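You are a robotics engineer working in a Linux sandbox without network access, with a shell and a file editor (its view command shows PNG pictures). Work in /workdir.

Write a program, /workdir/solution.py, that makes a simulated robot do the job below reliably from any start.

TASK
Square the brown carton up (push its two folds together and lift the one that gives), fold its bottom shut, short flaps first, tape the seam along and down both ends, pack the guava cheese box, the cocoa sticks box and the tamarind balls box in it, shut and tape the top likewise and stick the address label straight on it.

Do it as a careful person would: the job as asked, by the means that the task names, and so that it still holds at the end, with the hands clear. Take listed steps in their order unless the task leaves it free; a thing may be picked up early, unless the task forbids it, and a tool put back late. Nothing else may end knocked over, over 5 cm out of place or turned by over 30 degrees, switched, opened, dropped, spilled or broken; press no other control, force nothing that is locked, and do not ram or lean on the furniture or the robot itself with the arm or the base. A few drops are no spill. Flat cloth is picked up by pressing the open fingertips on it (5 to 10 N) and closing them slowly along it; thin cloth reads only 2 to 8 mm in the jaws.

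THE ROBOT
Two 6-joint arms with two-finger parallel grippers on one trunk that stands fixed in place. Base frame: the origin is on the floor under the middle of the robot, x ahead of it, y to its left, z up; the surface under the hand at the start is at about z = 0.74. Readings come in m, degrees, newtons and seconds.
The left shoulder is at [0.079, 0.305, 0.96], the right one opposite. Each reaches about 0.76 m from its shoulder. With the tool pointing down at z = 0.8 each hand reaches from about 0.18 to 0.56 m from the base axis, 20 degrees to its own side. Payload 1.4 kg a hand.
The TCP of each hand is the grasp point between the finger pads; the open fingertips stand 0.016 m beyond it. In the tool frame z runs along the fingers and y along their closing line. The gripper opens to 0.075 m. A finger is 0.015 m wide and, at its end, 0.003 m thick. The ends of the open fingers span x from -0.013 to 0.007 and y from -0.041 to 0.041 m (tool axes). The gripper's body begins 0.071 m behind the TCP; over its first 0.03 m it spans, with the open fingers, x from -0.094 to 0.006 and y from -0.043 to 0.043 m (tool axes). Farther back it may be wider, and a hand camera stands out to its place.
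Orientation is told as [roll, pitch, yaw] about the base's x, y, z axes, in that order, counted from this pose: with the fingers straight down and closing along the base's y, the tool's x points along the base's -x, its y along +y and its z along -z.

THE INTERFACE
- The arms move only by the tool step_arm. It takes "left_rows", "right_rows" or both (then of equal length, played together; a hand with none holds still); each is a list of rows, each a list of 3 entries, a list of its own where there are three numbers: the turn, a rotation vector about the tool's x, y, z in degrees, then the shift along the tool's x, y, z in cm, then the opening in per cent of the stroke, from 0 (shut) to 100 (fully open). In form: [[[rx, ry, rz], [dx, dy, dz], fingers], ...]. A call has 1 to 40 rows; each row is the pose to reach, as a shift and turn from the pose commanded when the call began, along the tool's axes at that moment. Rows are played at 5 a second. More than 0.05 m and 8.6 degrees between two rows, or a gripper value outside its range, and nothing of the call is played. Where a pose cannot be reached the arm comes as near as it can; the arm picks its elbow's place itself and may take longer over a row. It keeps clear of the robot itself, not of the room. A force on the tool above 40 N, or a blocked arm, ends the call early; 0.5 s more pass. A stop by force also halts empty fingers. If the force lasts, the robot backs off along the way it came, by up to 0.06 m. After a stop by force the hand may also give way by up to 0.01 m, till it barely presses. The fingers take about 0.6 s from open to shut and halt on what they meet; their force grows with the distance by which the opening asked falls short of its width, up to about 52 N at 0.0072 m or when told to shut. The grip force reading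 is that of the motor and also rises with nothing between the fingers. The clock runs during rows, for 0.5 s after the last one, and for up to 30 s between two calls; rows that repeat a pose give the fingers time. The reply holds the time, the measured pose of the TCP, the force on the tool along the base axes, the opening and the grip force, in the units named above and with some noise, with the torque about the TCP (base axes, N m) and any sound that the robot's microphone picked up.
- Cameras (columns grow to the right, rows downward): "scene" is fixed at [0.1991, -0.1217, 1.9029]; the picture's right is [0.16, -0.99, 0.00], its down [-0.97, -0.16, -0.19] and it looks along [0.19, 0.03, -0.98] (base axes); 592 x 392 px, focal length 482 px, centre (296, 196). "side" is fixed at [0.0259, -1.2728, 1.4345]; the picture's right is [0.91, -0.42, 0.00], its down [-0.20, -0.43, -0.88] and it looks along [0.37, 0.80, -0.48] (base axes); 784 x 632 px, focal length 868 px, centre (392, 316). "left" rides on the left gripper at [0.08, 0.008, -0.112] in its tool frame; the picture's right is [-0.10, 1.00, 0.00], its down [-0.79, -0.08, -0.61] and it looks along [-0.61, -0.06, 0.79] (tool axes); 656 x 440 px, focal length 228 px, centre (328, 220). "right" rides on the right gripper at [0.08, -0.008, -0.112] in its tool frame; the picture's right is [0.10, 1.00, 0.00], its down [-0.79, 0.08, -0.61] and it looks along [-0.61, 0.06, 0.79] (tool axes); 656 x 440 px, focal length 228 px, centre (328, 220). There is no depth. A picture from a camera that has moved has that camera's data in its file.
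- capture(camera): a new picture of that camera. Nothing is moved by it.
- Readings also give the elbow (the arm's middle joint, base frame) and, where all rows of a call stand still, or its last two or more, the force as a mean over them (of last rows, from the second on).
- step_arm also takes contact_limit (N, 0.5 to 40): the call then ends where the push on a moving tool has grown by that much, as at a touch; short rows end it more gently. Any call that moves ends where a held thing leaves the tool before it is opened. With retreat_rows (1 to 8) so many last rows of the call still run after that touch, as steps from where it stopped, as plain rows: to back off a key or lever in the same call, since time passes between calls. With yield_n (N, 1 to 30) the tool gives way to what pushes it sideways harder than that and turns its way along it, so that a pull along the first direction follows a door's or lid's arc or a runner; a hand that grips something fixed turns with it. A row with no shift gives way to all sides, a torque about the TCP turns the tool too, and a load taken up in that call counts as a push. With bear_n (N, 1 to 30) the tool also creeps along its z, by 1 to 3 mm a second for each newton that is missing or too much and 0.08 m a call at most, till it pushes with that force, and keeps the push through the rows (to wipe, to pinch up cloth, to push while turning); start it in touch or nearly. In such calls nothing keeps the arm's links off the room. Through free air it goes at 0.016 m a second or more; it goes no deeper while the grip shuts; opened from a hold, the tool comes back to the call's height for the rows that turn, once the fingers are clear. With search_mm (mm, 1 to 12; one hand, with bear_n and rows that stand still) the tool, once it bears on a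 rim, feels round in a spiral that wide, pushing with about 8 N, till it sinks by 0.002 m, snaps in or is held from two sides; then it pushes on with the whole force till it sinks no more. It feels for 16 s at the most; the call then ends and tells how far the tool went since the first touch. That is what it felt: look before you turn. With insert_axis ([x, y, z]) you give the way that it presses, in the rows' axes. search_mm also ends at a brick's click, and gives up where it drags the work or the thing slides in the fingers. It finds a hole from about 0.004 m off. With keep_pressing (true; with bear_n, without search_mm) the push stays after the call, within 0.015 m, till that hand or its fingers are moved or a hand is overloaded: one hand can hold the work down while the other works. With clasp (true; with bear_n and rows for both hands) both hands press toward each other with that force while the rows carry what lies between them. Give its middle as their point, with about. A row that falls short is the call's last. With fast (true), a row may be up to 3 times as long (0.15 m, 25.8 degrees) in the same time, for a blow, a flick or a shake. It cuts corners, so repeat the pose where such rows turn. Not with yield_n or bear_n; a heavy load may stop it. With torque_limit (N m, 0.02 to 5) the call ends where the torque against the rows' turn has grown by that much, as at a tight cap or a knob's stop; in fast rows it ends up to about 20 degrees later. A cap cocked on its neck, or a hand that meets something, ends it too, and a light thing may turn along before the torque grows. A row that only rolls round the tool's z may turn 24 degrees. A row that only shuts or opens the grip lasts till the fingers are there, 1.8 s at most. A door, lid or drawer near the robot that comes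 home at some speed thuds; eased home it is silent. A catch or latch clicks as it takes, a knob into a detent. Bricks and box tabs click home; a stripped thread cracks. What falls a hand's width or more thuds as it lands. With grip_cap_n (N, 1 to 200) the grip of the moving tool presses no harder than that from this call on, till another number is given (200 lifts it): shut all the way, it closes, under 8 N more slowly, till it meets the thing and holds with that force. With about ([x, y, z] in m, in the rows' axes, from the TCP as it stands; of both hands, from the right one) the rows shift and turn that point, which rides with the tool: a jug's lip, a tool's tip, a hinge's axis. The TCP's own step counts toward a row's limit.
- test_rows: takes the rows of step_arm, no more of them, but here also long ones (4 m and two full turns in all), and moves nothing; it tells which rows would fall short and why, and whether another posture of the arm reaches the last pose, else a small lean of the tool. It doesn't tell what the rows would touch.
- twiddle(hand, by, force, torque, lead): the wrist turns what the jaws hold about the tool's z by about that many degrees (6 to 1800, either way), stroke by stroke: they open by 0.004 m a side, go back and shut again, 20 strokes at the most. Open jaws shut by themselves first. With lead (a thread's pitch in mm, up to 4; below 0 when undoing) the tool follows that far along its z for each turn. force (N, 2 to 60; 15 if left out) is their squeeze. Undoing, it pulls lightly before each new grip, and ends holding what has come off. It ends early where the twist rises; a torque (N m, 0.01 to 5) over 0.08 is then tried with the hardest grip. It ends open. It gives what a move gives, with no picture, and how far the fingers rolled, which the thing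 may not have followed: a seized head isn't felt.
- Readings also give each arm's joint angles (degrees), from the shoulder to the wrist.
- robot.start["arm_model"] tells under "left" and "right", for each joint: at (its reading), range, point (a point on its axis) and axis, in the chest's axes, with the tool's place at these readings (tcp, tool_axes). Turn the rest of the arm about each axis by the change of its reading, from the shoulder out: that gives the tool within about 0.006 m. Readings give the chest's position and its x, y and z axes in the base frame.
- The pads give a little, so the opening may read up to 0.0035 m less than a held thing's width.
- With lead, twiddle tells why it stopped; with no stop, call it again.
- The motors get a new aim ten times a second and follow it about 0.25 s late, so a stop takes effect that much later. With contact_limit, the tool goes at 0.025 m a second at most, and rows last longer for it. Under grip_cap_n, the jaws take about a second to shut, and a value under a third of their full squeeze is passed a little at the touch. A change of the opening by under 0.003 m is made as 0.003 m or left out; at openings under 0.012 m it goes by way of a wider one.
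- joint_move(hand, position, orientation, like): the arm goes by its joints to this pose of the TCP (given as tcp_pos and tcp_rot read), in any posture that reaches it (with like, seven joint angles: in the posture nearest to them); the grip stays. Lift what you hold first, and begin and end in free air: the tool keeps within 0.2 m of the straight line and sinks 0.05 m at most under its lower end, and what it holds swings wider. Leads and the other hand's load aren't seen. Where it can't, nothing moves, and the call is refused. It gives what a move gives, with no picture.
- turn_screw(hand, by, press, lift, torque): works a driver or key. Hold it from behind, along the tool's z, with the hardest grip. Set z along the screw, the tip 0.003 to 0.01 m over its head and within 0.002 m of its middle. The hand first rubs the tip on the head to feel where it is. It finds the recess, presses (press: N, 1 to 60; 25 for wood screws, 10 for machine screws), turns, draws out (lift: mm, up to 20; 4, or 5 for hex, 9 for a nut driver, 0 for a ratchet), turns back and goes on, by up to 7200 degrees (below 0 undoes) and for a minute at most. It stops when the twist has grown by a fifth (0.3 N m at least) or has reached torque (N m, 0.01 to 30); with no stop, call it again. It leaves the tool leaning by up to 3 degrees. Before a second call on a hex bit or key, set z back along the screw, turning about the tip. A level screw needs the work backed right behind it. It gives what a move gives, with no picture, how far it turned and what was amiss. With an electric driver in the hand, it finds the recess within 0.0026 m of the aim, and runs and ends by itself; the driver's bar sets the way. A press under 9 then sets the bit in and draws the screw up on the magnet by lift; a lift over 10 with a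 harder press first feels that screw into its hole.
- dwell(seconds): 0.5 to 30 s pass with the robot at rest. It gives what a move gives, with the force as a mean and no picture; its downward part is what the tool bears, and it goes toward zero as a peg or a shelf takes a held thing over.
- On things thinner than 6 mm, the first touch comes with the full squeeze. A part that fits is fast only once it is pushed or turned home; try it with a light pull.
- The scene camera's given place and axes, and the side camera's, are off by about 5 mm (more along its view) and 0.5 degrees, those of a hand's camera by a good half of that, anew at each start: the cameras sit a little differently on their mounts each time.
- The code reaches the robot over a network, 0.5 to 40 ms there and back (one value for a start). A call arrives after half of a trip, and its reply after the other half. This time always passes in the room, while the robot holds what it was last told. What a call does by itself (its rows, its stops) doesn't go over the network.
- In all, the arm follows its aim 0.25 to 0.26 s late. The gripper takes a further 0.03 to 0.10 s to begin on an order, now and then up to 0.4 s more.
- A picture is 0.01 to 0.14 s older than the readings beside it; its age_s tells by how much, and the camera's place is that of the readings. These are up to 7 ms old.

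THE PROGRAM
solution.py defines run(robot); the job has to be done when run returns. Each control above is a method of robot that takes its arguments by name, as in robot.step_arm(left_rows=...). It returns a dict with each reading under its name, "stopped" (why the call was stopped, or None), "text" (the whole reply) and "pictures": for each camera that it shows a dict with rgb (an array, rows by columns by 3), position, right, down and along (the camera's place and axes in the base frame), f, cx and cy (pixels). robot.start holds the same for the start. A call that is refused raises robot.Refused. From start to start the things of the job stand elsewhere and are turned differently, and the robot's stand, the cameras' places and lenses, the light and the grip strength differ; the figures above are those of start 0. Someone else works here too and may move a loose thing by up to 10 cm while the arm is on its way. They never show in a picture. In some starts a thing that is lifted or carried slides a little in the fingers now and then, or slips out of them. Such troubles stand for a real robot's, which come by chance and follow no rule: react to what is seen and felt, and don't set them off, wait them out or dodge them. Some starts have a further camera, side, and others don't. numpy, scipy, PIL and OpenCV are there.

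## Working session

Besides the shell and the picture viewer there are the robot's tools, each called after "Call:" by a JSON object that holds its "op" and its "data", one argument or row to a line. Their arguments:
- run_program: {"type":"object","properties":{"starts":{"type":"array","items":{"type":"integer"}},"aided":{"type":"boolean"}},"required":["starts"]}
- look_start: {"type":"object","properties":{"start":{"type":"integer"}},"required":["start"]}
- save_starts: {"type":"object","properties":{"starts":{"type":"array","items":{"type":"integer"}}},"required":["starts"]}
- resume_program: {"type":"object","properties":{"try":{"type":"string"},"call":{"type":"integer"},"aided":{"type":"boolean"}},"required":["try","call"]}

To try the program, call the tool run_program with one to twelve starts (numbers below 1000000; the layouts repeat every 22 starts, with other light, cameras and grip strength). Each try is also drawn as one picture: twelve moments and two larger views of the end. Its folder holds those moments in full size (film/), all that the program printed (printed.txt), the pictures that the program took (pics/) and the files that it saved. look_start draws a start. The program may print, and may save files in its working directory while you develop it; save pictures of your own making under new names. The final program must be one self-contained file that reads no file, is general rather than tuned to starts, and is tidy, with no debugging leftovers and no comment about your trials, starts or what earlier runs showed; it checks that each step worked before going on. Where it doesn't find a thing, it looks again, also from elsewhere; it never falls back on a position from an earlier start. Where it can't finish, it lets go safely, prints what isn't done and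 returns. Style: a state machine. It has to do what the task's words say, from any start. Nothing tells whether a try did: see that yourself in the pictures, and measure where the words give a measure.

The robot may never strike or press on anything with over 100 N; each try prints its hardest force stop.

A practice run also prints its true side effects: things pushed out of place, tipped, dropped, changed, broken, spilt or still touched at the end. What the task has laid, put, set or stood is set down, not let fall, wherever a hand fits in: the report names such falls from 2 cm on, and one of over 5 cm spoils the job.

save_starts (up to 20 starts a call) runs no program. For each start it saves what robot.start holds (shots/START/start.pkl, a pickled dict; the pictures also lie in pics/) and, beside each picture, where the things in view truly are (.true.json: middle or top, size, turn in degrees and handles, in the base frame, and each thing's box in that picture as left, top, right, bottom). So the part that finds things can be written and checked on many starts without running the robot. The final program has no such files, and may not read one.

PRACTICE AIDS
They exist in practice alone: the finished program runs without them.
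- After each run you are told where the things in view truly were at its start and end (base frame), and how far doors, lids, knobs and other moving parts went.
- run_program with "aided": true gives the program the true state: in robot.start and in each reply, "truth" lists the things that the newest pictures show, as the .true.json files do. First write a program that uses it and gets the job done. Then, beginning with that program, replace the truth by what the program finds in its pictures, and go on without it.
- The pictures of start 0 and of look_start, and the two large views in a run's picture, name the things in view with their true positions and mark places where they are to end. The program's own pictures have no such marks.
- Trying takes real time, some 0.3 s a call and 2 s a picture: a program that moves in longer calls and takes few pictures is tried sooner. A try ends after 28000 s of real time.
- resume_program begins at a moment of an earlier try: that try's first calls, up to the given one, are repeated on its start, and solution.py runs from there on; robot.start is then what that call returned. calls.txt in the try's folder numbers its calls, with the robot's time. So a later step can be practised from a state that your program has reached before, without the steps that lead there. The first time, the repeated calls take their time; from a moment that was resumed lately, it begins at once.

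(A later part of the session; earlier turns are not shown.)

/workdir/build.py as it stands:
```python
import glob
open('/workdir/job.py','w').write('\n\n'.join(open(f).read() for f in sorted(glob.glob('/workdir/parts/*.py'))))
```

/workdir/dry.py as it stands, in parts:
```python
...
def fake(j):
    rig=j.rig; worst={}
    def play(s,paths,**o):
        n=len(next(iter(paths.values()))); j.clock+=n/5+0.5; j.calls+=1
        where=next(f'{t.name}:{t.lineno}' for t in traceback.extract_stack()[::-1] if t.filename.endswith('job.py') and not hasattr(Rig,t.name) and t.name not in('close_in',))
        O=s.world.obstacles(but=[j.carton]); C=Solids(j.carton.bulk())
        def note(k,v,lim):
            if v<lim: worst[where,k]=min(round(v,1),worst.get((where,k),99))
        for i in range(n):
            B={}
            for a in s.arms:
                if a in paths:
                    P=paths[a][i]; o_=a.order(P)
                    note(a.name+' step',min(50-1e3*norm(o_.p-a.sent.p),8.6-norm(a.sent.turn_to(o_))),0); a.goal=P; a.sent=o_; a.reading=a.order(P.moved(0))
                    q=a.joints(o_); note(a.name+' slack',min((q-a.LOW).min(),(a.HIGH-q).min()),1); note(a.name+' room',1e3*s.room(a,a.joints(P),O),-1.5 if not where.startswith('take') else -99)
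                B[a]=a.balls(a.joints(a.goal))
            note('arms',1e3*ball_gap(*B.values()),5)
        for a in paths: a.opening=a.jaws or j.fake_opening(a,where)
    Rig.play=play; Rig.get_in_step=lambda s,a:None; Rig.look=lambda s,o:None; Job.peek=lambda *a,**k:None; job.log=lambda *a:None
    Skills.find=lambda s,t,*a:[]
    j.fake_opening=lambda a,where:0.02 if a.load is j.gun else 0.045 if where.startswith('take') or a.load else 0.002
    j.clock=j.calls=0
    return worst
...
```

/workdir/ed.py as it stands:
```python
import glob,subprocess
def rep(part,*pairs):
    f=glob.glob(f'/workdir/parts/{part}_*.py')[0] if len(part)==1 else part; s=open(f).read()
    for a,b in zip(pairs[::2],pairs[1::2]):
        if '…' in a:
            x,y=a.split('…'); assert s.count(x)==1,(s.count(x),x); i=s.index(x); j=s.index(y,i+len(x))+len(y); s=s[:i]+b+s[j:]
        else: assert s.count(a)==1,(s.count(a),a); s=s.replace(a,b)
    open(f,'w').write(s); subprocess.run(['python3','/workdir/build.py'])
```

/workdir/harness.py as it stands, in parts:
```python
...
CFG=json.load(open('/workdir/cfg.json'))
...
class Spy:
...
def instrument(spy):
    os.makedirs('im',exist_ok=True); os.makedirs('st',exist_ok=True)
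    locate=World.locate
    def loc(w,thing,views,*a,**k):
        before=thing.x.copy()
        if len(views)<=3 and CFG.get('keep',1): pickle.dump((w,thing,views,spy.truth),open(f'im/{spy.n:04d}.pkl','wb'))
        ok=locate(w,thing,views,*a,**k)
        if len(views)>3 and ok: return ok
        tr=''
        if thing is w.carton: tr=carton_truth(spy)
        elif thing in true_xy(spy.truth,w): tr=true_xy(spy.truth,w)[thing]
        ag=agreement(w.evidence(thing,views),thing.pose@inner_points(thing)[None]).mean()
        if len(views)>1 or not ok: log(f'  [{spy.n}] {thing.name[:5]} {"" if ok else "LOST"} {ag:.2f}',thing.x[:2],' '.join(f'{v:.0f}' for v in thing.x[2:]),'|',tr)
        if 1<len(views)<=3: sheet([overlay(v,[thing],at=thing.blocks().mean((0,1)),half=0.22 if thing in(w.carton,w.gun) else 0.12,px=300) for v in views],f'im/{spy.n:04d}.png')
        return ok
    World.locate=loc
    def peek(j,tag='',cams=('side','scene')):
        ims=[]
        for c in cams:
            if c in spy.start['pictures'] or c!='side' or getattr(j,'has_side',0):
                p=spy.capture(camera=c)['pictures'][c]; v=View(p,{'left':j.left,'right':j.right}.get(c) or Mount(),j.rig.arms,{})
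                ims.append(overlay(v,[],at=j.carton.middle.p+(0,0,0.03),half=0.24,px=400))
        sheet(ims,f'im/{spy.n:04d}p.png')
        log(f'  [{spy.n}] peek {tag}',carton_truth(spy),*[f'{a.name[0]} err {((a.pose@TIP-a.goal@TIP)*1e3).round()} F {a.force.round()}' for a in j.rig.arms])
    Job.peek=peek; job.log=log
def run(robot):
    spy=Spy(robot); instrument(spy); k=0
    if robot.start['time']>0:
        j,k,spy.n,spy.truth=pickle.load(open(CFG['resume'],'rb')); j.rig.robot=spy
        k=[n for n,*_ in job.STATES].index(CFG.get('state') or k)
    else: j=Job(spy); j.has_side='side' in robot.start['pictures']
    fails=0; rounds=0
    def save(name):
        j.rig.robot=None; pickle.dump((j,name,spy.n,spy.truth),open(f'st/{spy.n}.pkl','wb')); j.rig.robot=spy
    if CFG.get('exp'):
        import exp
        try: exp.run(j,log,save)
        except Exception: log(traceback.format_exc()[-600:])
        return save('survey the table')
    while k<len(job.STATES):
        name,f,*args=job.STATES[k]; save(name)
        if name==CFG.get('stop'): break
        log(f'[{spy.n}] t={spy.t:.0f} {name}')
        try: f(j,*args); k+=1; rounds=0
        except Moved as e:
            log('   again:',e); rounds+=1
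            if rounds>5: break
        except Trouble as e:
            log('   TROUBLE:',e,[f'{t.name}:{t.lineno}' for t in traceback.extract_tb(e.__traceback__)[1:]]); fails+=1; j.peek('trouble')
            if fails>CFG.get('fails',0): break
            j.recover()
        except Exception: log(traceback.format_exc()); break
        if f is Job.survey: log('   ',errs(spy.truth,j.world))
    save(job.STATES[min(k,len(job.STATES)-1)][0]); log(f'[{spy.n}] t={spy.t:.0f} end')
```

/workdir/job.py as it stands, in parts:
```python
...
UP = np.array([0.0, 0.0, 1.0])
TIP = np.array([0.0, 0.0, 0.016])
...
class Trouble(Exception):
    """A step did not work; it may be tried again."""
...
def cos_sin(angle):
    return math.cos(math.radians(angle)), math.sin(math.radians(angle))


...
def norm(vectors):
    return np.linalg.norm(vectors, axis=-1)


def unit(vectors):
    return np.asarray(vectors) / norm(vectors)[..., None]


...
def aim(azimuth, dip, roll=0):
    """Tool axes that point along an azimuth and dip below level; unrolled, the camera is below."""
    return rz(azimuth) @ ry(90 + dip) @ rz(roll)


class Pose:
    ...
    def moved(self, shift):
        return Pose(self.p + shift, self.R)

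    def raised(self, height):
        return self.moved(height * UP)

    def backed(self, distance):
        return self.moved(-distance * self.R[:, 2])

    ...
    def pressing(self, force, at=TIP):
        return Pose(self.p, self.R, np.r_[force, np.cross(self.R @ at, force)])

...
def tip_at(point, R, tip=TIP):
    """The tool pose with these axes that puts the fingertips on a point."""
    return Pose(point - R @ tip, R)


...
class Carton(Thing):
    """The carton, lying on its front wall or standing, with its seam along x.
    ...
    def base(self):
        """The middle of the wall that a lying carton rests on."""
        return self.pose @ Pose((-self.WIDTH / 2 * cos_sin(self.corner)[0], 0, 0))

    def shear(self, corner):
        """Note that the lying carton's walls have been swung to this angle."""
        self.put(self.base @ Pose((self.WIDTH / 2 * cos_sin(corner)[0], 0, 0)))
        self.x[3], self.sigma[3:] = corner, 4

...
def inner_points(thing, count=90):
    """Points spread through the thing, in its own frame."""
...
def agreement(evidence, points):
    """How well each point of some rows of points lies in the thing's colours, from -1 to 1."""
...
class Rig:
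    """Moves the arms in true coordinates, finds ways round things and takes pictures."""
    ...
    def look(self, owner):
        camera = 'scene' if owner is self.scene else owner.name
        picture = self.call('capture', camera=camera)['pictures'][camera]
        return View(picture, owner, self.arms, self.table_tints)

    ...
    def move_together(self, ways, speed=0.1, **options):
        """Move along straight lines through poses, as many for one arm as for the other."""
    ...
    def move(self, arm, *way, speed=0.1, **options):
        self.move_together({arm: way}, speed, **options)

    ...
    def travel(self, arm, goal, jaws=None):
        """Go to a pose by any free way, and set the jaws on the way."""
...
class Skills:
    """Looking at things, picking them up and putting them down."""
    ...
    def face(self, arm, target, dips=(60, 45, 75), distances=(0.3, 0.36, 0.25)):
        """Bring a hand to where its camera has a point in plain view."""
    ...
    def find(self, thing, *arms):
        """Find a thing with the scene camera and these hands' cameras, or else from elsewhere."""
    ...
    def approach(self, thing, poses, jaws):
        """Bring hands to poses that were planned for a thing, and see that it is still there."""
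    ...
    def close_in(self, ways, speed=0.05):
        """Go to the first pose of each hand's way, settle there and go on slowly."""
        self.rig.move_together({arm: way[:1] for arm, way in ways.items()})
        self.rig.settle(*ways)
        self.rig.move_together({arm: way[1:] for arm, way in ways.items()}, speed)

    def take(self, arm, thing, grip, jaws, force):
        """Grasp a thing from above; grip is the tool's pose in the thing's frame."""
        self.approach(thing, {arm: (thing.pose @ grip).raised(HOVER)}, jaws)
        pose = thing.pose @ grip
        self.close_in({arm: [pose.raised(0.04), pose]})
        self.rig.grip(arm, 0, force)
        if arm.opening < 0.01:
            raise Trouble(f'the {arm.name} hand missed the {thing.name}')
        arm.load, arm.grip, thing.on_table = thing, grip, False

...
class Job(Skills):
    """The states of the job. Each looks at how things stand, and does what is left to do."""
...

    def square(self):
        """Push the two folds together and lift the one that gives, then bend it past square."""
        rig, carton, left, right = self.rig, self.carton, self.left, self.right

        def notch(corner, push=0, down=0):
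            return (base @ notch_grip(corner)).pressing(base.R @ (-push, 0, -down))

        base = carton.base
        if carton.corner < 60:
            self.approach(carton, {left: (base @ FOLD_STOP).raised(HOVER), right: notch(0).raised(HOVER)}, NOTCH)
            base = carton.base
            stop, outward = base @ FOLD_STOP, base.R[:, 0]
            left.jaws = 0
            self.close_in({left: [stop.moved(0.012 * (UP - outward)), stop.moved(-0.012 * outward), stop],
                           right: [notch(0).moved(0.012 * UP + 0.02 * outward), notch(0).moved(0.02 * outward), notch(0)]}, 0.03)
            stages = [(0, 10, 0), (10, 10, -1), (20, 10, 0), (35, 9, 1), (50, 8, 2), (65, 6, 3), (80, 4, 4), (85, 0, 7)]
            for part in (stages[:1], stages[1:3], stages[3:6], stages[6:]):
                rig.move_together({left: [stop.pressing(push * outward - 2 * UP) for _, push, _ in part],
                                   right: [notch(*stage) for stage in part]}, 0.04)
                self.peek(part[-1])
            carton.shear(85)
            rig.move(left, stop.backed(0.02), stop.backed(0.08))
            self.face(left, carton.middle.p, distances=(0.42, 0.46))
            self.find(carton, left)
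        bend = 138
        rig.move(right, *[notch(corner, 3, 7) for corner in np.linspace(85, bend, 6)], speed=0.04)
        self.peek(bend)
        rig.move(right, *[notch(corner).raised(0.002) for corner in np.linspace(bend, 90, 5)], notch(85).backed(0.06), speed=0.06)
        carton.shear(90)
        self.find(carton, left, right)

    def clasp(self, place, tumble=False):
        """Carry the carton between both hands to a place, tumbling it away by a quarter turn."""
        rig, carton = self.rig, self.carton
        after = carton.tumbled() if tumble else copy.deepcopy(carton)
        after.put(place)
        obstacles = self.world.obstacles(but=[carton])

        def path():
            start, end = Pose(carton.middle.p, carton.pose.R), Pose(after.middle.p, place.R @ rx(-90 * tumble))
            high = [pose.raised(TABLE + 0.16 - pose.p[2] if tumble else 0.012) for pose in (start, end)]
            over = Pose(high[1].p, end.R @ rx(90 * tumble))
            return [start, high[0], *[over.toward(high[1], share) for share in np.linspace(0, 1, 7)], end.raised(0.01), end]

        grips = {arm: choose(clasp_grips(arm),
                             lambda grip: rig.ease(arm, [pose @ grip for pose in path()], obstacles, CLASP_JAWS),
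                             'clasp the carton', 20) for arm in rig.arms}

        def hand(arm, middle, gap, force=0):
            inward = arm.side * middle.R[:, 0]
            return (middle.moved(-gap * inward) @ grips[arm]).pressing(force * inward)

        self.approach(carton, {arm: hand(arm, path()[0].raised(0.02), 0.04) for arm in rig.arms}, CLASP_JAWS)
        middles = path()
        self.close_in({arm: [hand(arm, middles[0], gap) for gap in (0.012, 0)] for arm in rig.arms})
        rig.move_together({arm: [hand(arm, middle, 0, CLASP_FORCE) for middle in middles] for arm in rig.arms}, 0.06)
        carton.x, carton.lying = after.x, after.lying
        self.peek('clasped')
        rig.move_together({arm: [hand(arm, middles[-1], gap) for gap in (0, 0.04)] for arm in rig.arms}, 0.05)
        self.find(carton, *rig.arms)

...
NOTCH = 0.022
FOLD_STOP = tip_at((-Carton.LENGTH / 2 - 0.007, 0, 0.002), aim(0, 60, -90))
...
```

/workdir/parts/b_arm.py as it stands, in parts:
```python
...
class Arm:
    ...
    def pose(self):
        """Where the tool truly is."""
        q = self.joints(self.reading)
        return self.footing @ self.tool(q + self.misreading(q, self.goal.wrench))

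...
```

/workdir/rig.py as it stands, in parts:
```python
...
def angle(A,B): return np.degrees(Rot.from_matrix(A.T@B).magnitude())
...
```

Call:
{"op": "resume_program", "data": {
  "try": "064_start0",
  "call": 120,
  "aided": true
}}

```text
start 0: the program ran to its end; ended at 286 s after 79 calls; force stops 0; side effects: none; picture: runs/069_start0/film.png
truly, at the start (base frame, m): brown carton middle [0.417, -0.239, 0.742], turned -63.0 degrees; guava cheese box middle [0.467, -0.025, 0.756], turned -93.0 degrees; brown carton inside top [0.377, -0.259, 0.813], turned -63.0 degrees; cocoa sticks box middle [0.634, -0.162, 0.758], turned -8.0 degrees; tamarind balls box middle [0.324, -0.055, 0.759], turned 12.0 degrees; address label middle [0.603, 0.012, 0.815], turned -104.0 degrees; brown carton left bottom flap middle [0.327, -0.245, 0.748], turned to 0.0 degrees (shut 90.0, open 0.0); brown carton front bottom flap middle [0.34, -0.278, 0.742], turned to 0.0 degrees (shut 90.0, open 0.0); brown carton left wall middle [0.401, -0.207, 0.748], turned to 2.0 degrees (shut 90.0, open 0.0); brown carton back bottom flap middle [0.405, -0.403, 0.751], turned to 0.0 degrees (shut 90.0, open 0.0); brown carton right bottom flap middle [0.424, -0.432, 0.744], turned to -0.0 degrees (shut 90.0, open 0.0); brown carton back wall middle [0.481, -0.363, 0.751], turned to 178.0 degrees (shut 90.0, open 0.0); brown carton left top flap middle [0.474, -0.17, 0.748], turned to 0.0 degrees (shut 90.0, open 0.0); brown carton front top flap middle [0.493, -0.199, 0.742], turned to 0.0 degrees (shut 90.0, open 0.0); brown carton back top flap middle [0.558, -0.323, 0.751], turned to 0.0 degrees (shut 90.0, open 0.0); brown carton right top flap middle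 [0.571, -0.356, 0.744], turned to -0.0 degrees (shut 90.0, open 0.0)
truly, at the end (base frame, m): brown carton middle [0.387, -0.128, 0.742], turned -93.0 degrees; guava cheese box middle [0.432, 0.126, 0.756], turned -60.0 degrees; brown carton inside top [0.342, -0.126, 0.813], turned -93.0 degrees; cocoa sticks box middle [0.634, -0.162, 0.758], turned -8.0 degrees; tamarind balls box middle [0.332, 0.106, 0.759], turned -31.0 degrees; address label middle [0.603, 0.012, 0.815], turned -104.0 degrees; brown carton right wall middle [0.378, -0.303, 0.744], turned to 2.0 degrees (shut 90.0, open 0.0); brown carton left wall middle [0.388, -0.093, 0.748], turned to 2.0 degrees (shut 90.0, open 0.0); brown carton right top flap middle [0.46, -0.307, 0.744], turned to -0.0 degrees (shut 90.0, open 0.0); brown carton back wall middle [0.379, -0.268, 0.751], turned to 178.0 degrees (shut 90.0, open 0.0); brown carton left bottom flap middle [0.306, -0.089, 0.748], turned to 0.0 degrees (shut 90.0, open 0.0); brown carton right bottom flap middle [0.295, -0.299, 0.744], turned to 0.1 degrees (shut 90.0, open 0.0); brown carton left top flap middle [0.471, -0.097, 0.748], turned to 0.3 degrees (shut 90.0, open 0.0); brown carton back top flap middle [0.466, -0.272, 0.751], turned to 0.0 degrees (shut 90.0, open 0.0); brown carton back bottom flap middle [0.293, -0.263, 0.751], turned to 0.0 degrees (shut 90.0, open 0.0); brown carton front bottom flap middle [0.3, -0.124, 0.742], turned to 0.1 degrees (shut 90.0, open 0.0)
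truly, parts that move: brown carton left bottom flap turns from 90 (shut) to 0 (open) degrees: 0 at the start, 0 to 0 on the way, 0 at the end; brown carton front bottom flap turns from 90 (shut) to 0 (open) degrees: 0 at the start, 0 to 0.1 on the way, 0.1 at the end; brown carton left wall turns from 90 (shut) to 0 (open) degrees: 2 at the start, 2 to 7.9 on the way, 2 at the end; brown carton back bottom flap turns from 90 (shut) to 0 (open) degrees: 0 at the start, 0 to 0 on the way, 0 at the end; brown carton right bottom flap turns from 90 (shut) to 0 (open) degrees: -0 at the start, -0 to 0.1 on the way, 0.1 at the end; brown carton back wall turns from 90 (shut) to 0 (open) degrees: 178 at the start, 172.1 to 178 on the way, 178 at the end; brown carton left top flap turns from 90 (shut) to 0 (open) degrees: 0 at the start, 0 to 0.3 on the way, 0.3 at the end; brown carton front top flap turns from 90 (shut) to 0 (open) degrees: 0 at the start, 0 to 0 on the way, 0 at the end
```

```bash
cd /workdir && W=230 ./G | sed 's/botLFRB.*l err/l err/'
```

```text
== runs/069_start0
  [127] brown  0.99 [ 0.384 -0.182] -90 2 0 0 0 0 0 0 0 0 | mid [ 0.385 -0.186  0.746] yaw -91.0 wall 2.0 botLFRB 0 0 -0 0 top 0 0 -0 0
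0.003 [-0.9  0.3 -1.2] [-1.2 -2.  -1.5]
  [135] peek (9, 14) mid [ 0.385 -0.186  0.754] yaw -91.0 wall 7.9 l err [ 1. -4.  2.] F [ 3. 11. -1.] r err [-1.  3. -2.] F [  2. -14.  -3.]
0.0045 [-0.8  0.2  0. ] [-1.4 -1.7 -1.9]
  [144] peek (9, 14) mid [ 0.385 -0.18   0.746] yaw -91.0 wall 2.0 l err [  7. -27.  21.] F [ 2. -1.  0.] r err [-6. 33. 18.] F [ 3. -2. -3.]
0.006 [-0.3  0.5 -0.7] [-1.4 -0.6 -2.9]
  [153] peek (9, 14) mid [ 0.385 -0.18   0.746] yaw -91.0 wall 2.0 l err [  6. -26.  20.] F [ 1.  0. -2.] r err [-6. 34. 17.] F [ 2. -2. -2.]
0.0075 [-0.1  0.5 -0.2] [-1.2 -1.8 -3.1]
  [162] peek (9, 14) mid [ 0.384 -0.181  0.746] yaw -91.0 wall 2.0 l err [  7. -26.  20.] F [ 1.  0. -2.] r err [-7. 33. 17.] F [ 2. -2. -3.]
0.009 [-0.  -0.3 -1.1] [-1.7 -1.1 -3.2]
  [171] peek (9, 14) mid [ 0.384 -0.185  0.746] yaw -92.0 wall 2.0 l err [  8. -26.  20.] F [ 3. -2. -1.] r err [-6. 33. 17.] F [-0.  0. -3.]
0.0105 [-0.3 -0.3 -2.3] [-2.2 -0.7 -3.8]
  [180] peek (9, 14) mid [ 0.383 -0.189  0.746] yaw -92.0 wall 2.0 l err [  8. -27.  20.] F [ 0.  1. -1.] r err [-7. 33. 16.] F [-1. -0. -2.]
0.012 [-1.1  0.4 -1.3] [-1.4 -1.  -2.5]
  [189] peek (9, 14) mid [ 0.383 -0.198  0.746] yaw -93.0 wall 2.0 l err [  7. -27.  19.] F [ 4. -2. -2.] r err [-7. 33. 17.] F [ 3. -2. -3.]
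0.0135 [-0.5  0.1  0.2] [-1.6 -1.4 -2.3]
  [198] peek (9, 14) mid [ 0.383 -0.198  0.746] yaw -93.0 wall 2.0 l err [  6. -28.  20.] F [-1.  1. -1.] r err [-7. 33. 17.] F [-1.  0. -2.]
```

```bash
cd /workdir && ls runs/067_start0/pics | grep png; python3 - <<'E'
from PIL import Image
import glob
f=sorted(glob.glob('/workdir/runs/067_start0/pics/*right.png'))[-1]
im=Image.open(f).crop((270,150,410,250)).resize((840,600),Image.BICUBIC); im.save('/workdir/tmp/a.png')
E
```

```text
149_right.png
155_scene.png
156_left.png
157_right.png
163_side.png
164_right.png
166_side.png
169_side.png
171_side.png
```

View /workdir/tmp/a.png

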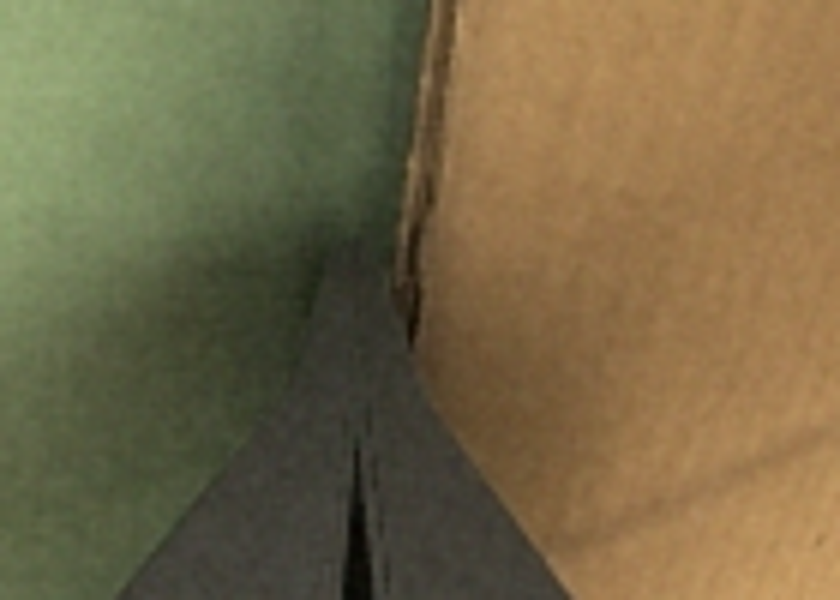

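```bash
cd /workdir && cat > exp.py <<'E'
from dev import *
def run(j,log,save):
    rig,c,L,R=j.rig,j.carton,j.left,j.right
    def P(t=2):
        b=c.base; cc,s=cos_sin(t)
        return b@tip_at((-0.112,0,0.0015+dz[L]),aim(0,dl,-90)),b@tip_at((0.104+0.14*cc,0,0.0015+dz[R]-0.0049+0.14*s),aim(180,dr,90)),b.R@unit((0.21+0.14*cc,0,0.14*s))
    for dl,dr,h in ((55,55,0),(62,55,0),(48,55,0),(55,45,0),(55,65,0),(55,55,0.002),(55,55,0.004),(55,55,0.006)):
        dz={L:0,R:0}
        l,r,o=P(); rig.travel(L,l.raised(0.05),0); rig.travel(R,r.raised(0.05),0); j.find(c,L,R); l,r,o=P(); r=r.moved(0.014*o)
        j.close_in({a:[p.raised(0.014),p.raised(-0.002).pressing(-3*UP)] for a,p in((L,l),(R,r))},0.03)
        dz={L:(L.pose@TIP-l@TIP)[2],R:(R.pose@TIP-r@TIP)[2]+h}; l,r,o=P()
        rig.move(R,r.moved(0.014*o),r,speed=0.03); e=R.pose@TIP-r@TIP
        rig.move_together({L:[l.pressing(13*o-6*UP)]*2,R:[r.pressing(-14*d+0.3*UP) for _,r,d in (P(2),P(9))]},0.03)
        j.peek((dl,dr,h,f'{dz[L]*1e3:.1f} {(dz[R]-h)*1e3:.1f} {e[2]*1e3:.1f}'),('side',))
        rig.move_together({L:[l.pressing(3*o),l,l.moved(-0.01*o)],R:[r.pressing(-3*o),r,r.moved(0.015*o)]},0.04)
E
```

```text
(no output)
```

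Call:
{"op": "resume_program", "data": {
  "try": "064_start0",
  "call": 120,
  "aided": true
}}

```text
start 0: the program ran to its end; ended at 300 s after 98 calls; force stops 0; side effects: none; picture: runs/070_start0/film.png
truly, at the start (base frame, m): brown carton middle [0.417, -0.239, 0.742], turned -63.0 degrees; guava cheese box middle [0.467, -0.025, 0.756], turned -93.0 degrees; brown carton inside top [0.377, -0.259, 0.813], turned -63.0 degrees; cocoa sticks box middle [0.634, -0.162, 0.758], turned -8.0 degrees; tamarind balls box middle [0.324, -0.055, 0.759], turned 12.0 degrees; address label middle [0.603, 0.012, 0.815], turned -104.0 degrees; brown carton left bottom flap middle [0.327, -0.245, 0.748], turned to 0.0 degrees (shut 90.0, open 0.0); brown carton front bottom flap middle [0.34, -0.278, 0.742], turned to 0.0 degrees (shut 90.0, open 0.0); brown carton left wall middle [0.401, -0.207, 0.748], turned to 2.0 degrees (shut 90.0, open 0.0); brown carton back bottom flap middle [0.405, -0.403, 0.751], turned to 0.0 degrees (shut 90.0, open 0.0); brown carton right bottom flap middle [0.424, -0.432, 0.744], turned to -0.0 degrees (shut 90.0, open 0.0); brown carton back wall middle [0.481, -0.363, 0.751], turned to 178.0 degrees (shut 90.0, open 0.0); brown carton left top flap middle [0.474, -0.17, 0.748], turned to 0.0 degrees (shut 90.0, open 0.0); brown carton front top flap middle [0.493, -0.199, 0.742], turned to 0.0 degrees (shut 90.0, open 0.0); brown carton back top flap middle [0.558, -0.323, 0.751], turned to 0.0 degrees (shut 90.0, open 0.0); brown carton right top flap middle [0.571, -0.356, 0.744], turned to -0.0 degrees (shut 90.0, open 0.0)
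truly, at the end (base frame, m): brown carton middle [0.399, -0.085, 0.742], turned -94.0 degrees; guava cheese box middle [0.432, 0.126, 0.756], turned -60.0 degrees; brown carton inside top [0.354, -0.081, 0.813], turned -94.0 degrees; cocoa sticks box middle [0.634, -0.162, 0.758], turned -8.0 degrees; tamarind balls box middle [0.332, 0.106, 0.759], turned -31.0 degrees; address label middle [0.603, 0.012, 0.815], turned -104.0 degrees; brown carton left wall middle [0.401, -0.05, 0.748], turned to 2.0 degrees (shut 90.0, open 0.0); brown carton right wall middle [0.386, -0.259, 0.744], turned to 2.0 degrees (shut 90.0, open 0.0); brown carton left bottom flap middle [0.319, -0.043, 0.748], turned to 0.0 degrees (shut 90.0, open 0.0); brown carton left top flap middle [0.484, -0.056, 0.748], turned to 0.3 degrees (shut 90.0, open 0.0); brown carton right bottom flap middle [0.304, -0.253, 0.744], turned to 0.0 degrees (shut 90.0, open 0.0); brown carton back wall middle [0.388, -0.224, 0.751], turned to 178.0 degrees (shut 90.0, open 0.0); brown carton front bottom flap middle [0.313, -0.078, 0.742], turned to 0.2 degrees (shut 90.0, open 0.0); brown carton front top flap middle [0.485, -0.091, 0.742], turned to 0.0 degrees (shut 90.0, open 0.0); brown carton back bottom flap middle [0.302, -0.218, 0.751], turned to 0.0 degrees (shut 90.0, open 0.0); brown carton back top flap middle [0.475, -0.23, 0.751], turned to 0.0 degrees (shut 90.0, open 0.0)
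truly, parts that move: brown carton left bottom flap turns from 90 (shut) to 0 (open) degrees: 0 at the start, 0 to 0 on the way, 0 at the end; brown carton front bottom flap turns from 90 (shut) to 0 (open) degrees: 0 at the start, 0 to 0.2 on the way, 0.2 at the end; brown carton left wall turns from 90 (shut) to 0 (open) degrees: 2 at the start, 2 to 6.8 on the way, 2 at the end; brown carton back bottom flap turns from 90 (shut) to 0 (open) degrees: 0 at the start, 0 to 0 on the way, 0 at the end; brown carton right bottom flap turns from 90 (shut) to 0 (open) degrees: -0 at the start, -0 to -0 on the way, 0 at the end; brown carton back wall turns from 90 (shut) to 0 (open) degrees: 178 at the start, 173.2 to 178 on the way, 178 at the end; brown carton left top flap turns from 90 (shut) to 0 (open) degrees: 0 at the start, 0 to 0.3 on the way, 0.3 at the end; brown carton front top flap turns from 90 (shut) to 0 (open) degrees: 0 at the start, 0 to 0 on the way, 0 at the end
```

```bash
cd /workdir && X=brown W=230 ./G | sed 's/botLFRB.*l err/l err/'
```

```text
== runs/070_start0
  [133] peek (55, 55, 0, '-1.2 -3.3 -0.6') mid [ 0.384 -0.179  0.753] yaw -91.0 wall 2.0 l err [-3.  0.  0.] F [-6. 18. 11.] r err [-1.  5. -1.] F [  1. -12.  -2.]
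  [145] peek (62, 55, 0, '-0.9 -3.3 -0.4') mid [ 0.385 -0.173  0.753] yaw -92.0 wall 2.0 l err [-4.  1. -0.] F [-4. 17.  8.] r err [ 0.  5. -0.] F [ -1. -11.  -3.]
  [157] peek (48, 55, 0, '-0.4 -3.3 -0.4') mid [ 0.386 -0.17   0.752] yaw -92.0 wall 2.0 l err [-2. -0. -0.] F [-4. 15.  8.] r err [ 1.  4. -3.] F [ -1. -13.  -2.]
  [169] peek (55, 45, 0, '-0.7 -3.0 -0.0') mid [ 0.387 -0.166  0.752] yaw -92.0 wall 6.0 l err [-3.  1. -0.] F [ 5. 12.  7.] r err [-0.  6. -0.] F [  2. -13.  -2.]
  [181] peek (55, 65, 0, '-1.2 -3.0 -0.5') mid [ 0.388 -0.164  0.753] yaw -93.0 wall 2.0 l err [-1. -0. -0.] F [-5. 16. 10.] r err [-2.  4. -1.] F [ -0. -12.  -3.]
  [193] peek (55, 55, 0.002, '-1.0 -3.3 -1.8') mid [ 0.39  -0.16   0.753] yaw -94.0 wall 3.8 l err [-2.  1. -0.] F [ 4. 13. 10.] r err [-0.  6.  0.] F [  0. -11.  -1.]
  [205] peek (55, 55, 0.004, '-1.0 -3.3 -3.6') mid [ 0.391 -0.156  0.754] yaw -94.0 wall 2.0 l err [-2.  0. -0.] F [-0. 17. 10.] r err [-1.  5. -1.] F [-4. -9.  0.]
  [217] peek (55, 55, 0.006, '-0.9 -3.1 -2.5') mid [ 0.392 -0.151  0.754] yaw -95.0 wall 6.8 l err [-2. -0. -0.] F [ 5. 14.  9.] r err [-2.  6. -1.] F [ -2. -10.  -1.]
```

```bash
cd /workdir && python3 - <<'E'
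from ed import rep
rep('h','''    def square(self):…        self.find(carton, left, right)
''','''    def square(self):
        """Open the carton, and bend it as far past square as it then springs back."""
        carton, bend = self.carton, 137
        for height in (0.007, 0.009, 0.005, 0.011) * 2:
            if carton.corner > 86.5:
                return
            if carton.corner > 70:
                bend += (90 - carton.corner) / 1.4
            self.push_folds(height, min(bend, 150))
            self.measure_corner()
        raise Trouble('the carton does not stay square')

    def push_folds(self, height, bend):
        """Push the two folds together, lift the one that gives and swing it over to an angle.

        The flat carton gives only to a push between its two layers, at this height over the table.
        """
        rig, carton, left, right = self.rig, self.carton, self.left, self.right
        start = carton.corner

        def fold(corner):
            return carton.base @ fold_grip(corner).moved((-0.008 * (start > 55), 0, height))

        def pushed(corner):
            push, down = (np.interp(corner, FOLD_FORCES[0], forces) for forces in FOLD_FORCES[1:])
            return {left: stop.pressing(0.9 * push * outward - 6 * UP),
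                    right: fold(corner).pressing(-push * outward - down * UP)}

        def swing(first, last, arms=rig.arms):
            rig.move_together({arm: [pushed(corner)[arm] for corner in np.linspace(first, last, 8)] for arm in arms}, 0.04)
            return norm(left.pose @ TIP - right.pose @ TIP)

        self.approach(carton, {left: (carton.base @ FOLD_STOP).raised(0.05), right: fold(start).backed(0.06)}, 0)
        stop, outward = carton.base @ FOLD_STOP, carton.base.R[:, 0]
        self.touch_down(left, stop)
        if start < 6:
            height += self.touch_down(right, fold(2).moved(0.014 * outward - height * UP))
            rig.move(right, fold(2).moved(0.014 * outward), fold(2), speed=0.03)
            if swing(2, 2) - swing(2, 45) < 0.012:
                swing(45, 2)
                rig.move_together({left: [stop, stop.backed(0.05)], right: [fold(2), fold(2).backed(0.05)]})
                return
            start = 45
        else:
            self.close_in({right: [fold(start).backed(0.015), fold(start)]})
        swing(start, 94)
        rig.move(left, stop, stop.backed(0.01), stop.backed(0.01).moved(-0.1 * outward))
        swing(94, bend, [right])
        rig.move(right, *[fold(corner).pressing(-down * UP) for corner, down in np.linspace((bend, 4), (92, 0), 6)],
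                 fold(88).backed(0.06), speed=0.06)
        carton.shear(88)

    def measure_corner(self):
        """See at what angle the walls of the lying carton have come to rest."""
        rig, carton = self.rig, self.carton
        for arm in rig.arms:
            self.face(arm, carton.base.p + 0.07 * UP)
        evidence = self.world.evidence(carton, [rig.look(owner) for owner in (rig.scene, *rig.arms)])

        def fits(corner):
            carton.shear(corner)
            return agreement(evidence, carton.pose @ inner_points(carton, 300)[None]).mean()

        carton.shear(max(range(2, 110, 3), key=fits))
        self.find(carton, *rig.arms)
''',
'''NOTCH = 0.022…TIP + (0, math.copysign(NOTCH / 2, axes[2, 1]), 0))
''','''FOLD_STOP = tip_at((-Carton.LENGTH / 2 - 0.007, 0, 0.0015), aim(0, 55, -90))
FOLD_FORCES = ((2, 15, 30, 45, 65, 94, 115, 140), (15, 15, 12, 8, 6, 3.5, 0.5, 0), (0, 1, 2, 3, 5, 10, 9, 6))
CLASP_JAWS, CLASP_FORCE = 0.06, 7


def fold_grip(corner):
    """The pose that pushes at the free fold, in the frame of the wall on the table."""
    c, s = cos_sin(corner)
    return tip_at((Carton.LENGTH / 2 + Carton.WIDTH * c, 0, Carton.WIDTH * s - 0.0034), aim(180, 50, 90))
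''')
rep('h',"        start = carton.corner\n","        start, inset = carton.corner, 0.008 * (carton.corner > 55)\n","(-0.008 * (start > 55), 0, height)","(-inset, 0, height)")
rep('g','''    def take(self''','''    def touch_down(self, arm, pose):
        """Set the fingertips down on what lies under a pose; gives how much higher that is."""
        self.close_in({arm: [pose.raised(0.014), pose.raised(-0.003).pressing(-3 * UP)]}, 0.03)
        return (arm.pose @ TIP - pose @ TIP)[2]

    def take(self''')
E
python3 dry.py runs/064_start0/st/120.pkl; cat tmp/f4.py; sed -n 1,200p dev.py | head -70
```

```text
import sys; sys.path.insert(0,'/workdir')
from dev import *
w=World(); w.leaflet=Pose((0.58,0,0.74),ry(15))@block((0,-.4,0),(.1,.03,.31)); O=w.obstacles(); A=Arm('left'),Arm('right')
class r: room=Rig.room
for X,Y in((0.425,-0.11),(0.40,-0.11),(0.425,-0.18),(0.40,-0.15)):
  for yaw in(-85,-93,-101):
    out=[]
    for a,dip,roll in((A[0],30,0),(A[0],22,0),(A[0],46,180),(A[1],46,180),(A[1],38,180),(A[1],30,180),(A[1],30,0)):
          best=(-99,0)
          for tilt in range(10,90,4):
            g=Pose(R=rx(tilt))@tip_at(np.array([-a.side*0.1086,0,0]),aim(90-90*a.side,dip,roll))
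            P=[Pose((X,Y,TABLE+h),rz(yaw)@rx(t))@g for h,t in((.074,0),(.155,0),(.155,-45),(.155,-90),(.122,-90))]
            best=max(best,(round(Rig.ease(r(),a,P,O,0.06)),tilt))
          out.append('%3d@%d'%best)
    print(X,Y,yaw,' '.join(out))
import sys,glob,pickle,os,time; sys.path.insert(0,'/workdir')
import job
from job import *
from PIL import Image
np.set_printoptions(suppress=True,linewidth=220,precision=3)
def overlay(v,things,scale=1,at=None,half=0.2,px=360):
    im=v.rgb.copy(); off=np.zeros(2)
    if at is not None:
        c,d=v.project(np.array(at,float)); r=min(v.focal*half/max(d,0.05),300); scale=px/(2*r); off=c-r
        im=cv2.warpAffine(im,np.c_[np.eye(2)*scale,-off*scale],(px,px),flags=cv2.INTER_CUBIC)
    for t in things:
        B=t.blocks() if hasattr(t,'blocks') else t; m=np.zeros(im.shape[:2],np.uint8)
        for p,d in zip(*v.project(B)):
            if d.min()>0.02: cv2.fillConvexPoly(m,cv2.convexHull((((p-off)*scale)*16).astype(np.int32)),1,shift=4)
        cv2.drawContours(im,cv2.findContours(m,cv2.RETR_LIST,cv2.CHAIN_APPROX_NONE)[0],-1,(0,255,255),1)
    return im
def sheet(ims,fn='/workdir/tmp/a.png',n=4):
    ims=list(ims); n=min(n,len(ims)); ims+=[ims[0]*0]*(-len(ims)%n)
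    Image.fromarray(np.vstack([np.hstack(ims[i:i+n]) for i in range(0,len(ims),n)])).save(fn)
def true_xy(T,w):
    out={}
    for th,k in[(w.gun,'red tape gun'),(w.label,'address label'),(w.carton,'brown carton')]+[(b,b.name) for b in w.boxes]:
        if k in T:
            t=T[k]; P=Pose(t['centre'],rz(t['yaw']))
            if th is w.carton: P=P@Pose((0.07,0,0))
            if th is w.label: P=P.turned(rz(90))
            out[th]=np.r_[P.p[:2],P.yaw]
    return out
def errs(T,w):
    return ' '.join(f"{th.name[:4]}({(th.x[0]-x[0])*1e3:.0f},{(th.x[1]-x[1])*1e3:.0f},{nearest(th.x[2]-x[2],0,180 if th in w.boxes else 360):.1f})" for th,x in true_xy(T,w).items())
def compliance(a,P,at=TIP):
    return np.array([(a.order(P.pressing(f,at))@at-a.order(P.pressing(-f,at))@at)/2*1e3 for f in np.eye(3)]).T
def plan_map(j,S=420):
    w=j.world; im=np.full((int(S*0.85),int(S*1.3),3),255,np.uint8)
    uv=lambda p:np.c_[(0.5-p[:,1])*S,(0.85-p[:,0])*S].astype(np.int32)
    def d(B,c):
        for b in B: cv2.polylines(im,[cv2.convexHull(uv(np.asarray(b)))],True,c,1)
    t=w.top; d([(block(-t.half[0],t.half[0])+t.origin[0])@t.axes[0]],(0,160,0)); d([w.leaflet],(0,0,0)); d(j.zones or [],(200,200,255)); d([block((-0.2,-0.42,0.84),(0.15,0.42,0.89))],(120,120,120))
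    for th,c in zip(w.things+[w.label],((150,90,30),(255,0,0),(60,60,60),(255,100,160),(255,140,0),(0,160,0),(0,0,255))):
        if th.on_table: d(th.bulk(),c)
    return imTraceback (most recent call last):
  File "/workdir/dry.py", line 43, in <module>
    for f in fs: go(f,*[a for a in sys.argv[1:] if a not in fs],verbose=len(fs)==1)
                 ~~^^^^^^^^^^^^^^^^^^^^^^^^^^^^^^^^^^^^^^^^^^^^^^^^^^^^^^^^^^^^^^^^
  File "/workdir/dry.py", line 34, in go
    try: fn(j,*args); break
         ~~^^^^^^^^^
  File "/workdir/job.py", line 1388, in square
    self.measure_corner()
    ~~~~~~~~~~~~~~~~~~~^^
  File "/workdir/job.py", line 1436, in measure_corner
    evidence = self.world.evidence(carton, [rig.look(owner) for owner in (rig.scene, *rig.arms)])
  File "/workdir/job.py", line 778, in evidence
    return {(thing, view): view.evidence(thing, others) for view in views}
                           ^^^^^^^^^^^^^
AttributeError: 'NoneType' object has no attribute 'evidence'
```

```bash
cd /workdir && python3 - <<'E'
from ed import rep
rep('./dry.py',"    Skills.find=lambda s,t,*a:[]\n","    Skills.find=lambda s,t,*a:[]; Job.measure_corner=lambda s:[s.face(a,s.carton.base.p+0.07*UP) for a in rig.arms]\n")
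E
python3 dry.py runs/064_start0/st/120.pkl; ./R 064_start0 120
```

```text
runs/064_start0/st/120.pkl
bench
[ 0.405 -0.13 ]
sq
[ 0.395 -0.11 ]
80s 34 calls
  square the carton up: cpu 1 sim 48
  stand it on its top: cpu 1 sim 22
  look: cpu 1 sim 10
  ('touch_down:1113', 'left room') -3.4
  ('touch_down:1113', 'right room') -3.7
  ('push_folds:1416', 'right room') -3.7
  ('swing:1408', 'left room') -3.4
  ('push_folds:1425', 'left room') -5.3
  ('face:1073', 'left room') -5.3
/workdir/runs/064_start0/st/120.pkl
```

Call:
{"op": "resume_program", "data": {
  "try": "064_start0",
  "call": 120,
  "aided": true
}}

```text
start 0: the program ran to its end; ended at 391 s after 137 calls; force stops 0; side effects: none; picture: runs/071_start0/film.png
truly, at the start (base frame, m): brown carton middle [0.417, -0.239, 0.742], turned -63.0 degrees; guava cheese box middle [0.467, -0.025, 0.756], turned -93.0 degrees; brown carton inside top [0.377, -0.259, 0.813], turned -63.0 degrees; cocoa sticks box middle [0.634, -0.162, 0.758], turned -8.0 degrees; tamarind balls box middle [0.324, -0.055, 0.759], turned 12.0 degrees; address label middle [0.603, 0.012, 0.815], turned -104.0 degrees; brown carton left bottom flap middle [0.327, -0.245, 0.748], turned to 0.0 degrees (shut 90.0, open 0.0); brown carton front bottom flap middle [0.34, -0.278, 0.742], turned to 0.0 degrees (shut 90.0, open 0.0); brown carton left wall middle [0.401, -0.207, 0.748], turned to 2.0 degrees (shut 90.0, open 0.0); brown carton back bottom flap middle [0.405, -0.403, 0.751], turned to 0.0 degrees (shut 90.0, open 0.0); brown carton right bottom flap middle [0.424, -0.432, 0.744], turned to -0.0 degrees (shut 90.0, open 0.0); brown carton back wall middle [0.481, -0.363, 0.751], turned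 to 178.0 degrees (shut 90.0, open 0.0); brown carton left top flap middle [0.474, -0.17, 0.748], turned to 0.0 degrees (shut 90.0, open 0.0); brown carton front top flap middle [0.493, -0.199, 0.742], turned to 0.0 degrees (shut 90.0, open 0.0); brown carton back top flap middle [0.558, -0.323, 0.751], turned to 0.0 degrees (shut 90.0, open 0.0); brown carton right top flap middle [0.571, -0.356, 0.744], turned to -0.0 degrees (shut 90.0, open 0.0)
truly, at the end (base frame, m): guava cheese box middle [0.432, 0.148, 0.756], turned -59.0 degrees; cocoa sticks box middle [0.634, -0.162, 0.758], turned -8.0 degrees; tamarind balls box middle [0.332, 0.106, 0.759], turned -31.0 degrees; address label middle [0.603, 0.012, 0.815], turned -104.0 degrees; brown carton back bottom flap middle [0.296, -0.096, 0.885], turned to 0.1 degrees (shut 90.0, open 0.0); brown carton back wall middle [0.383, -0.097, 0.885], turned to 92.5 degrees (shut 90.0, open 0.0); brown carton right bottom flap middle [0.299, -0.2, 0.813], turned to -0.0 degrees (shut 90.0, open 0.0); brown carton back top flap middle [0.469, -0.098, 0.885], turned to 0.1 degrees (shut 90.0, open 0.0); brown carton right wall middle [0.381, -0.201, 0.814], turned to 87.5 degrees (shut 90.0, open 0.0); brown carton left bottom flap middle [0.302, 0.014, 0.814], turned to 0.0 degrees (shut 90.0, open 0.0); brown carton left wall middle [0.384, 0.013, 0.814], turned to 87.5 degrees (shut 90.0, open 0.0); brown carton right top flap middle [0.464, -0.202, 0.813], turned to -0.0 degrees (shut 90.0, open 0.0); brown carton left top flap middle [0.467, 0.012, 0.814], turned to 0.4 degrees (shut 90.0, open 0.0); brown carton front bottom flap middle [0.297, -0.09, 0.742], turned to 0.1 degrees (shut 90.0, open 0.0); label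 feeder middle [0.64, 0.003, 0.777], turned -104.0 degrees
truly, parts that move: brown carton left bottom flap turns from 90 (shut) to 0 (open) degrees: 0 at the start, 0 to 0 on the way, 0 at the end; brown carton front bottom flap turns from 90 (shut) to 0 (open) degrees: 0 at the start, 0 to 0.1 on the way, 0.1 at the end; brown carton left wall turns from 90 (shut) to 0 (open) degrees: 2 at the start, 2 to 135 on the way, 87.5 at the end; brown carton back bottom flap turns from 90 (shut) to 0 (open) degrees: 0 at the start, 0 to 0.1 on the way, 0.1 at the end; brown carton right bottom flap turns from 90 (shut) to 0 (open) degrees: -0 at the start, -0 to -0 on the way, -0 at the end; brown carton back wall turns from 90 (shut) to 0 (open) degrees: 178 at the start, 45 to 178 on the way, 92.5 at the end; brown carton left top flap turns from 90 (shut) to 0 (open) degrees: 0 at the start, 0 to 0.4 on the way, 0.4 at the end; brown carton front top flap turns from 90 (shut) to 0 (open) degrees: 0 at the start, 0 to 1 on the way, 1 at the end
```

```bash
cd /workdir && W=230 ./G; ls runs/071*/im/*.png | xargs -n1 basename | tr '\n' ' '
```

```text
== runs/071_start0
[120] t=176 square the carton up
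  [127] brown  0.99 [ 0.384 -0.183] -90 2 0 0 0 0 0 0 0 0 | mid [ 0.385 -0.186  0.746] yaw -91.0 wall 2.0 botLFRB 0 0 -0 0 top 0 0 -0 0
  [148] brown  0.98 [ 0.383 -0.196] -92 3 0 4 5 -1 -1 3 2 -1 | mid [ 0.384 -0.199  0.746] yaw -92.0 wall 2.0 botLFRB 0 0 -0 0 top 0 0 nan 0
  [155] brown  0.98 [ 0.385 -0.196] -92 2 0 3 4 -0 -0 3 5 -0 | mid [ 0.384 -0.199  0.746] yaw -92.0 wall 2.0 botLFRB 0 0 -0 0 top 0 0 -0 nan
  [176] brown  1.00 [ 0.383 -0.211] -93 3 0 5 5 -2 -1 3 4 -1 | mid [ 0.384 -0.214  0.746] yaw -94.0 wall 2.0 botLFRB 0 0 -0 0 top 0 0 nan 0
  [183] brown  1.00 [ 0.385 -0.211] -93 2 0 3 4 -0 0 3 5 -0 | mid [ 0.384 -0.214  0.746] yaw -94.0 wall 2.0 botLFRB 0 0 -0 0 top 0 0 -0 nan
  [206] brown  0.97 [ 0.387 -0.162] -94 80 -4 -0 4 1 -3 3 5 -2 | mid [ 0.388 -0.162  0.813] yaw -93.0 wall 81.2 botLFRB 0 0 -0 0 top 0 nan -0 0
  [213] brown  1.00 [ 0.388 -0.158] -93 82 0 -4 -2 3 0 3 -1 1 | mid [ 0.388 -0.162  0.813] yaw -93.0 wall 81.2 botLFRB 0 0 -0 0 top 0 nan -0 0
  [233] brown  0.96 [ 0.389 -0.143] -93 88 -1 -6 -2 0 -0 3 9 -1 | mid [ 0.389 -0.146  0.813] yaw -94.0 wall 87.5 botLFRB 0 0 -0 0 top 0 nan -0 0
[233] t=354 stand it on its top
  [240] brown  0.98 [ 0.388 -0.143] -93 89 1 1 -1 -0 1 -0 -1 1 | mid [ 0.389 -0.146  0.813] yaw -94.0 wall 87.5 botLFRB 0 0 -0 0 top 0 nan -0 0
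  [246] peek clasped mid [ 0.385 -0.116  0.812] yaw -95.0 wall 74.7 botLFRB 0 0 -0 0 top 0 1 -0 0 l err [  6. -20.  42.] F [ 1.  5. 17.] r err [ 1.  8. 26.] F [ -6. -10.  14.]
  [250] brown  0.83 [ 0.401 -0.097] -94 90 -1 -6 4 -2 -0 3 1 -1 | mid [ 0.385 -0.098  0.814] yaw -95.0 wall 88.7 botLFRB 0 0 -0 0 top 0 1 -0 0
[250] t=379 look
  [257] brown  0.59 [ 0.392 -0.088] -79 90 -1 -6 1 -2 -0 3 1 -1 | mid [ 0.383 -0.094  0.814] yaw None wall 87.5 botLFRB 0 0 -0 0 top 0 1 -0 0
[257] t=391 end
0127.png 0148.png 0155.png 0176.png 0183.png 0206.png 0213.png 0233.png 0240.png 0246p.png 0250.png 0257.png 
```

```bash
cd /workdir && ./M 071_0:240,246 && sed -n '120,128p' runs/071_start0/calls.txt | cut -c1-150; ls runs/071_start0/film
```

```text
120 176.1 s capture
121 179.0 s step_arm
122 182.2 s step_arm
123 183.7 s step_arm
124 185.8 s step_arm
125 185.8 s capture
126 185.9 s capture
127 186.0 s capture
128 187.4 s step_arm
00_176s.png
01_186s.png
02_219s.png
03_219s.png
04_241s.png
05_262s.png
06_288s.png
07_313s.png
08_340s.png
09_355s.png
10_379s.png
11_391s.png
```

View /workdir/tmp/a.png

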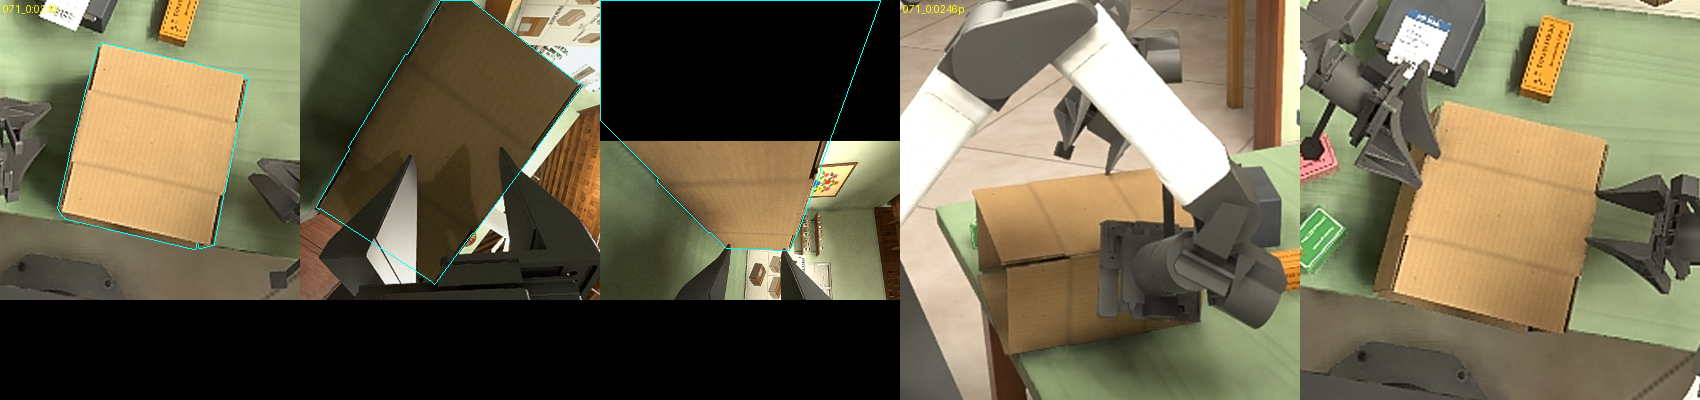

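```bash
cd /workdir && python3 - <<'E'
from ed import rep
rep('./harness.py',"    Job.peek=peek; job.log=log\n","""    Job.peek=peek; job.log=log
    mt=Rig.move_together
    def stepwise(rig,ways,*a,**k):
        t=next(t for t in traceback.extract_stack()[::-1] if t.filename.endswith(('job.py','exp.py')) and t.name!='move'); n=len(next(iter(ways.values())))
        every=CFG.get('step',{}).get(t.name)
        if not every: return mt(rig,ways,*a,**k)
        for i in range(0,n,every):
            mt(rig,{arm:w[i:i+every] for arm,w in ways.items()},*a,**k); spy.job.peek(f'{t.name}:{t.lineno}/{min(i+every,n)}',CFG.get('cams',['side']))
    Rig.move_together=stepwise
""","    fails=0; rounds=0\n","    fails=0; rounds=0; spy.job=j\n")
rep('./R',"'exp':'$EXP'}","'exp':'$EXP','step':{k.split(':')[0]:int(k.split(':')[1]) for k in '$STEP'.split()},'cams':'${CAMS:-side}'.split()}")
rep('h',"        self.peek('clasped')\n","")
E
STEP="clasp:1" ./R 071_start0 233 "" look
```

```text
/workdir/runs/071_start0/st/233.pkl
```

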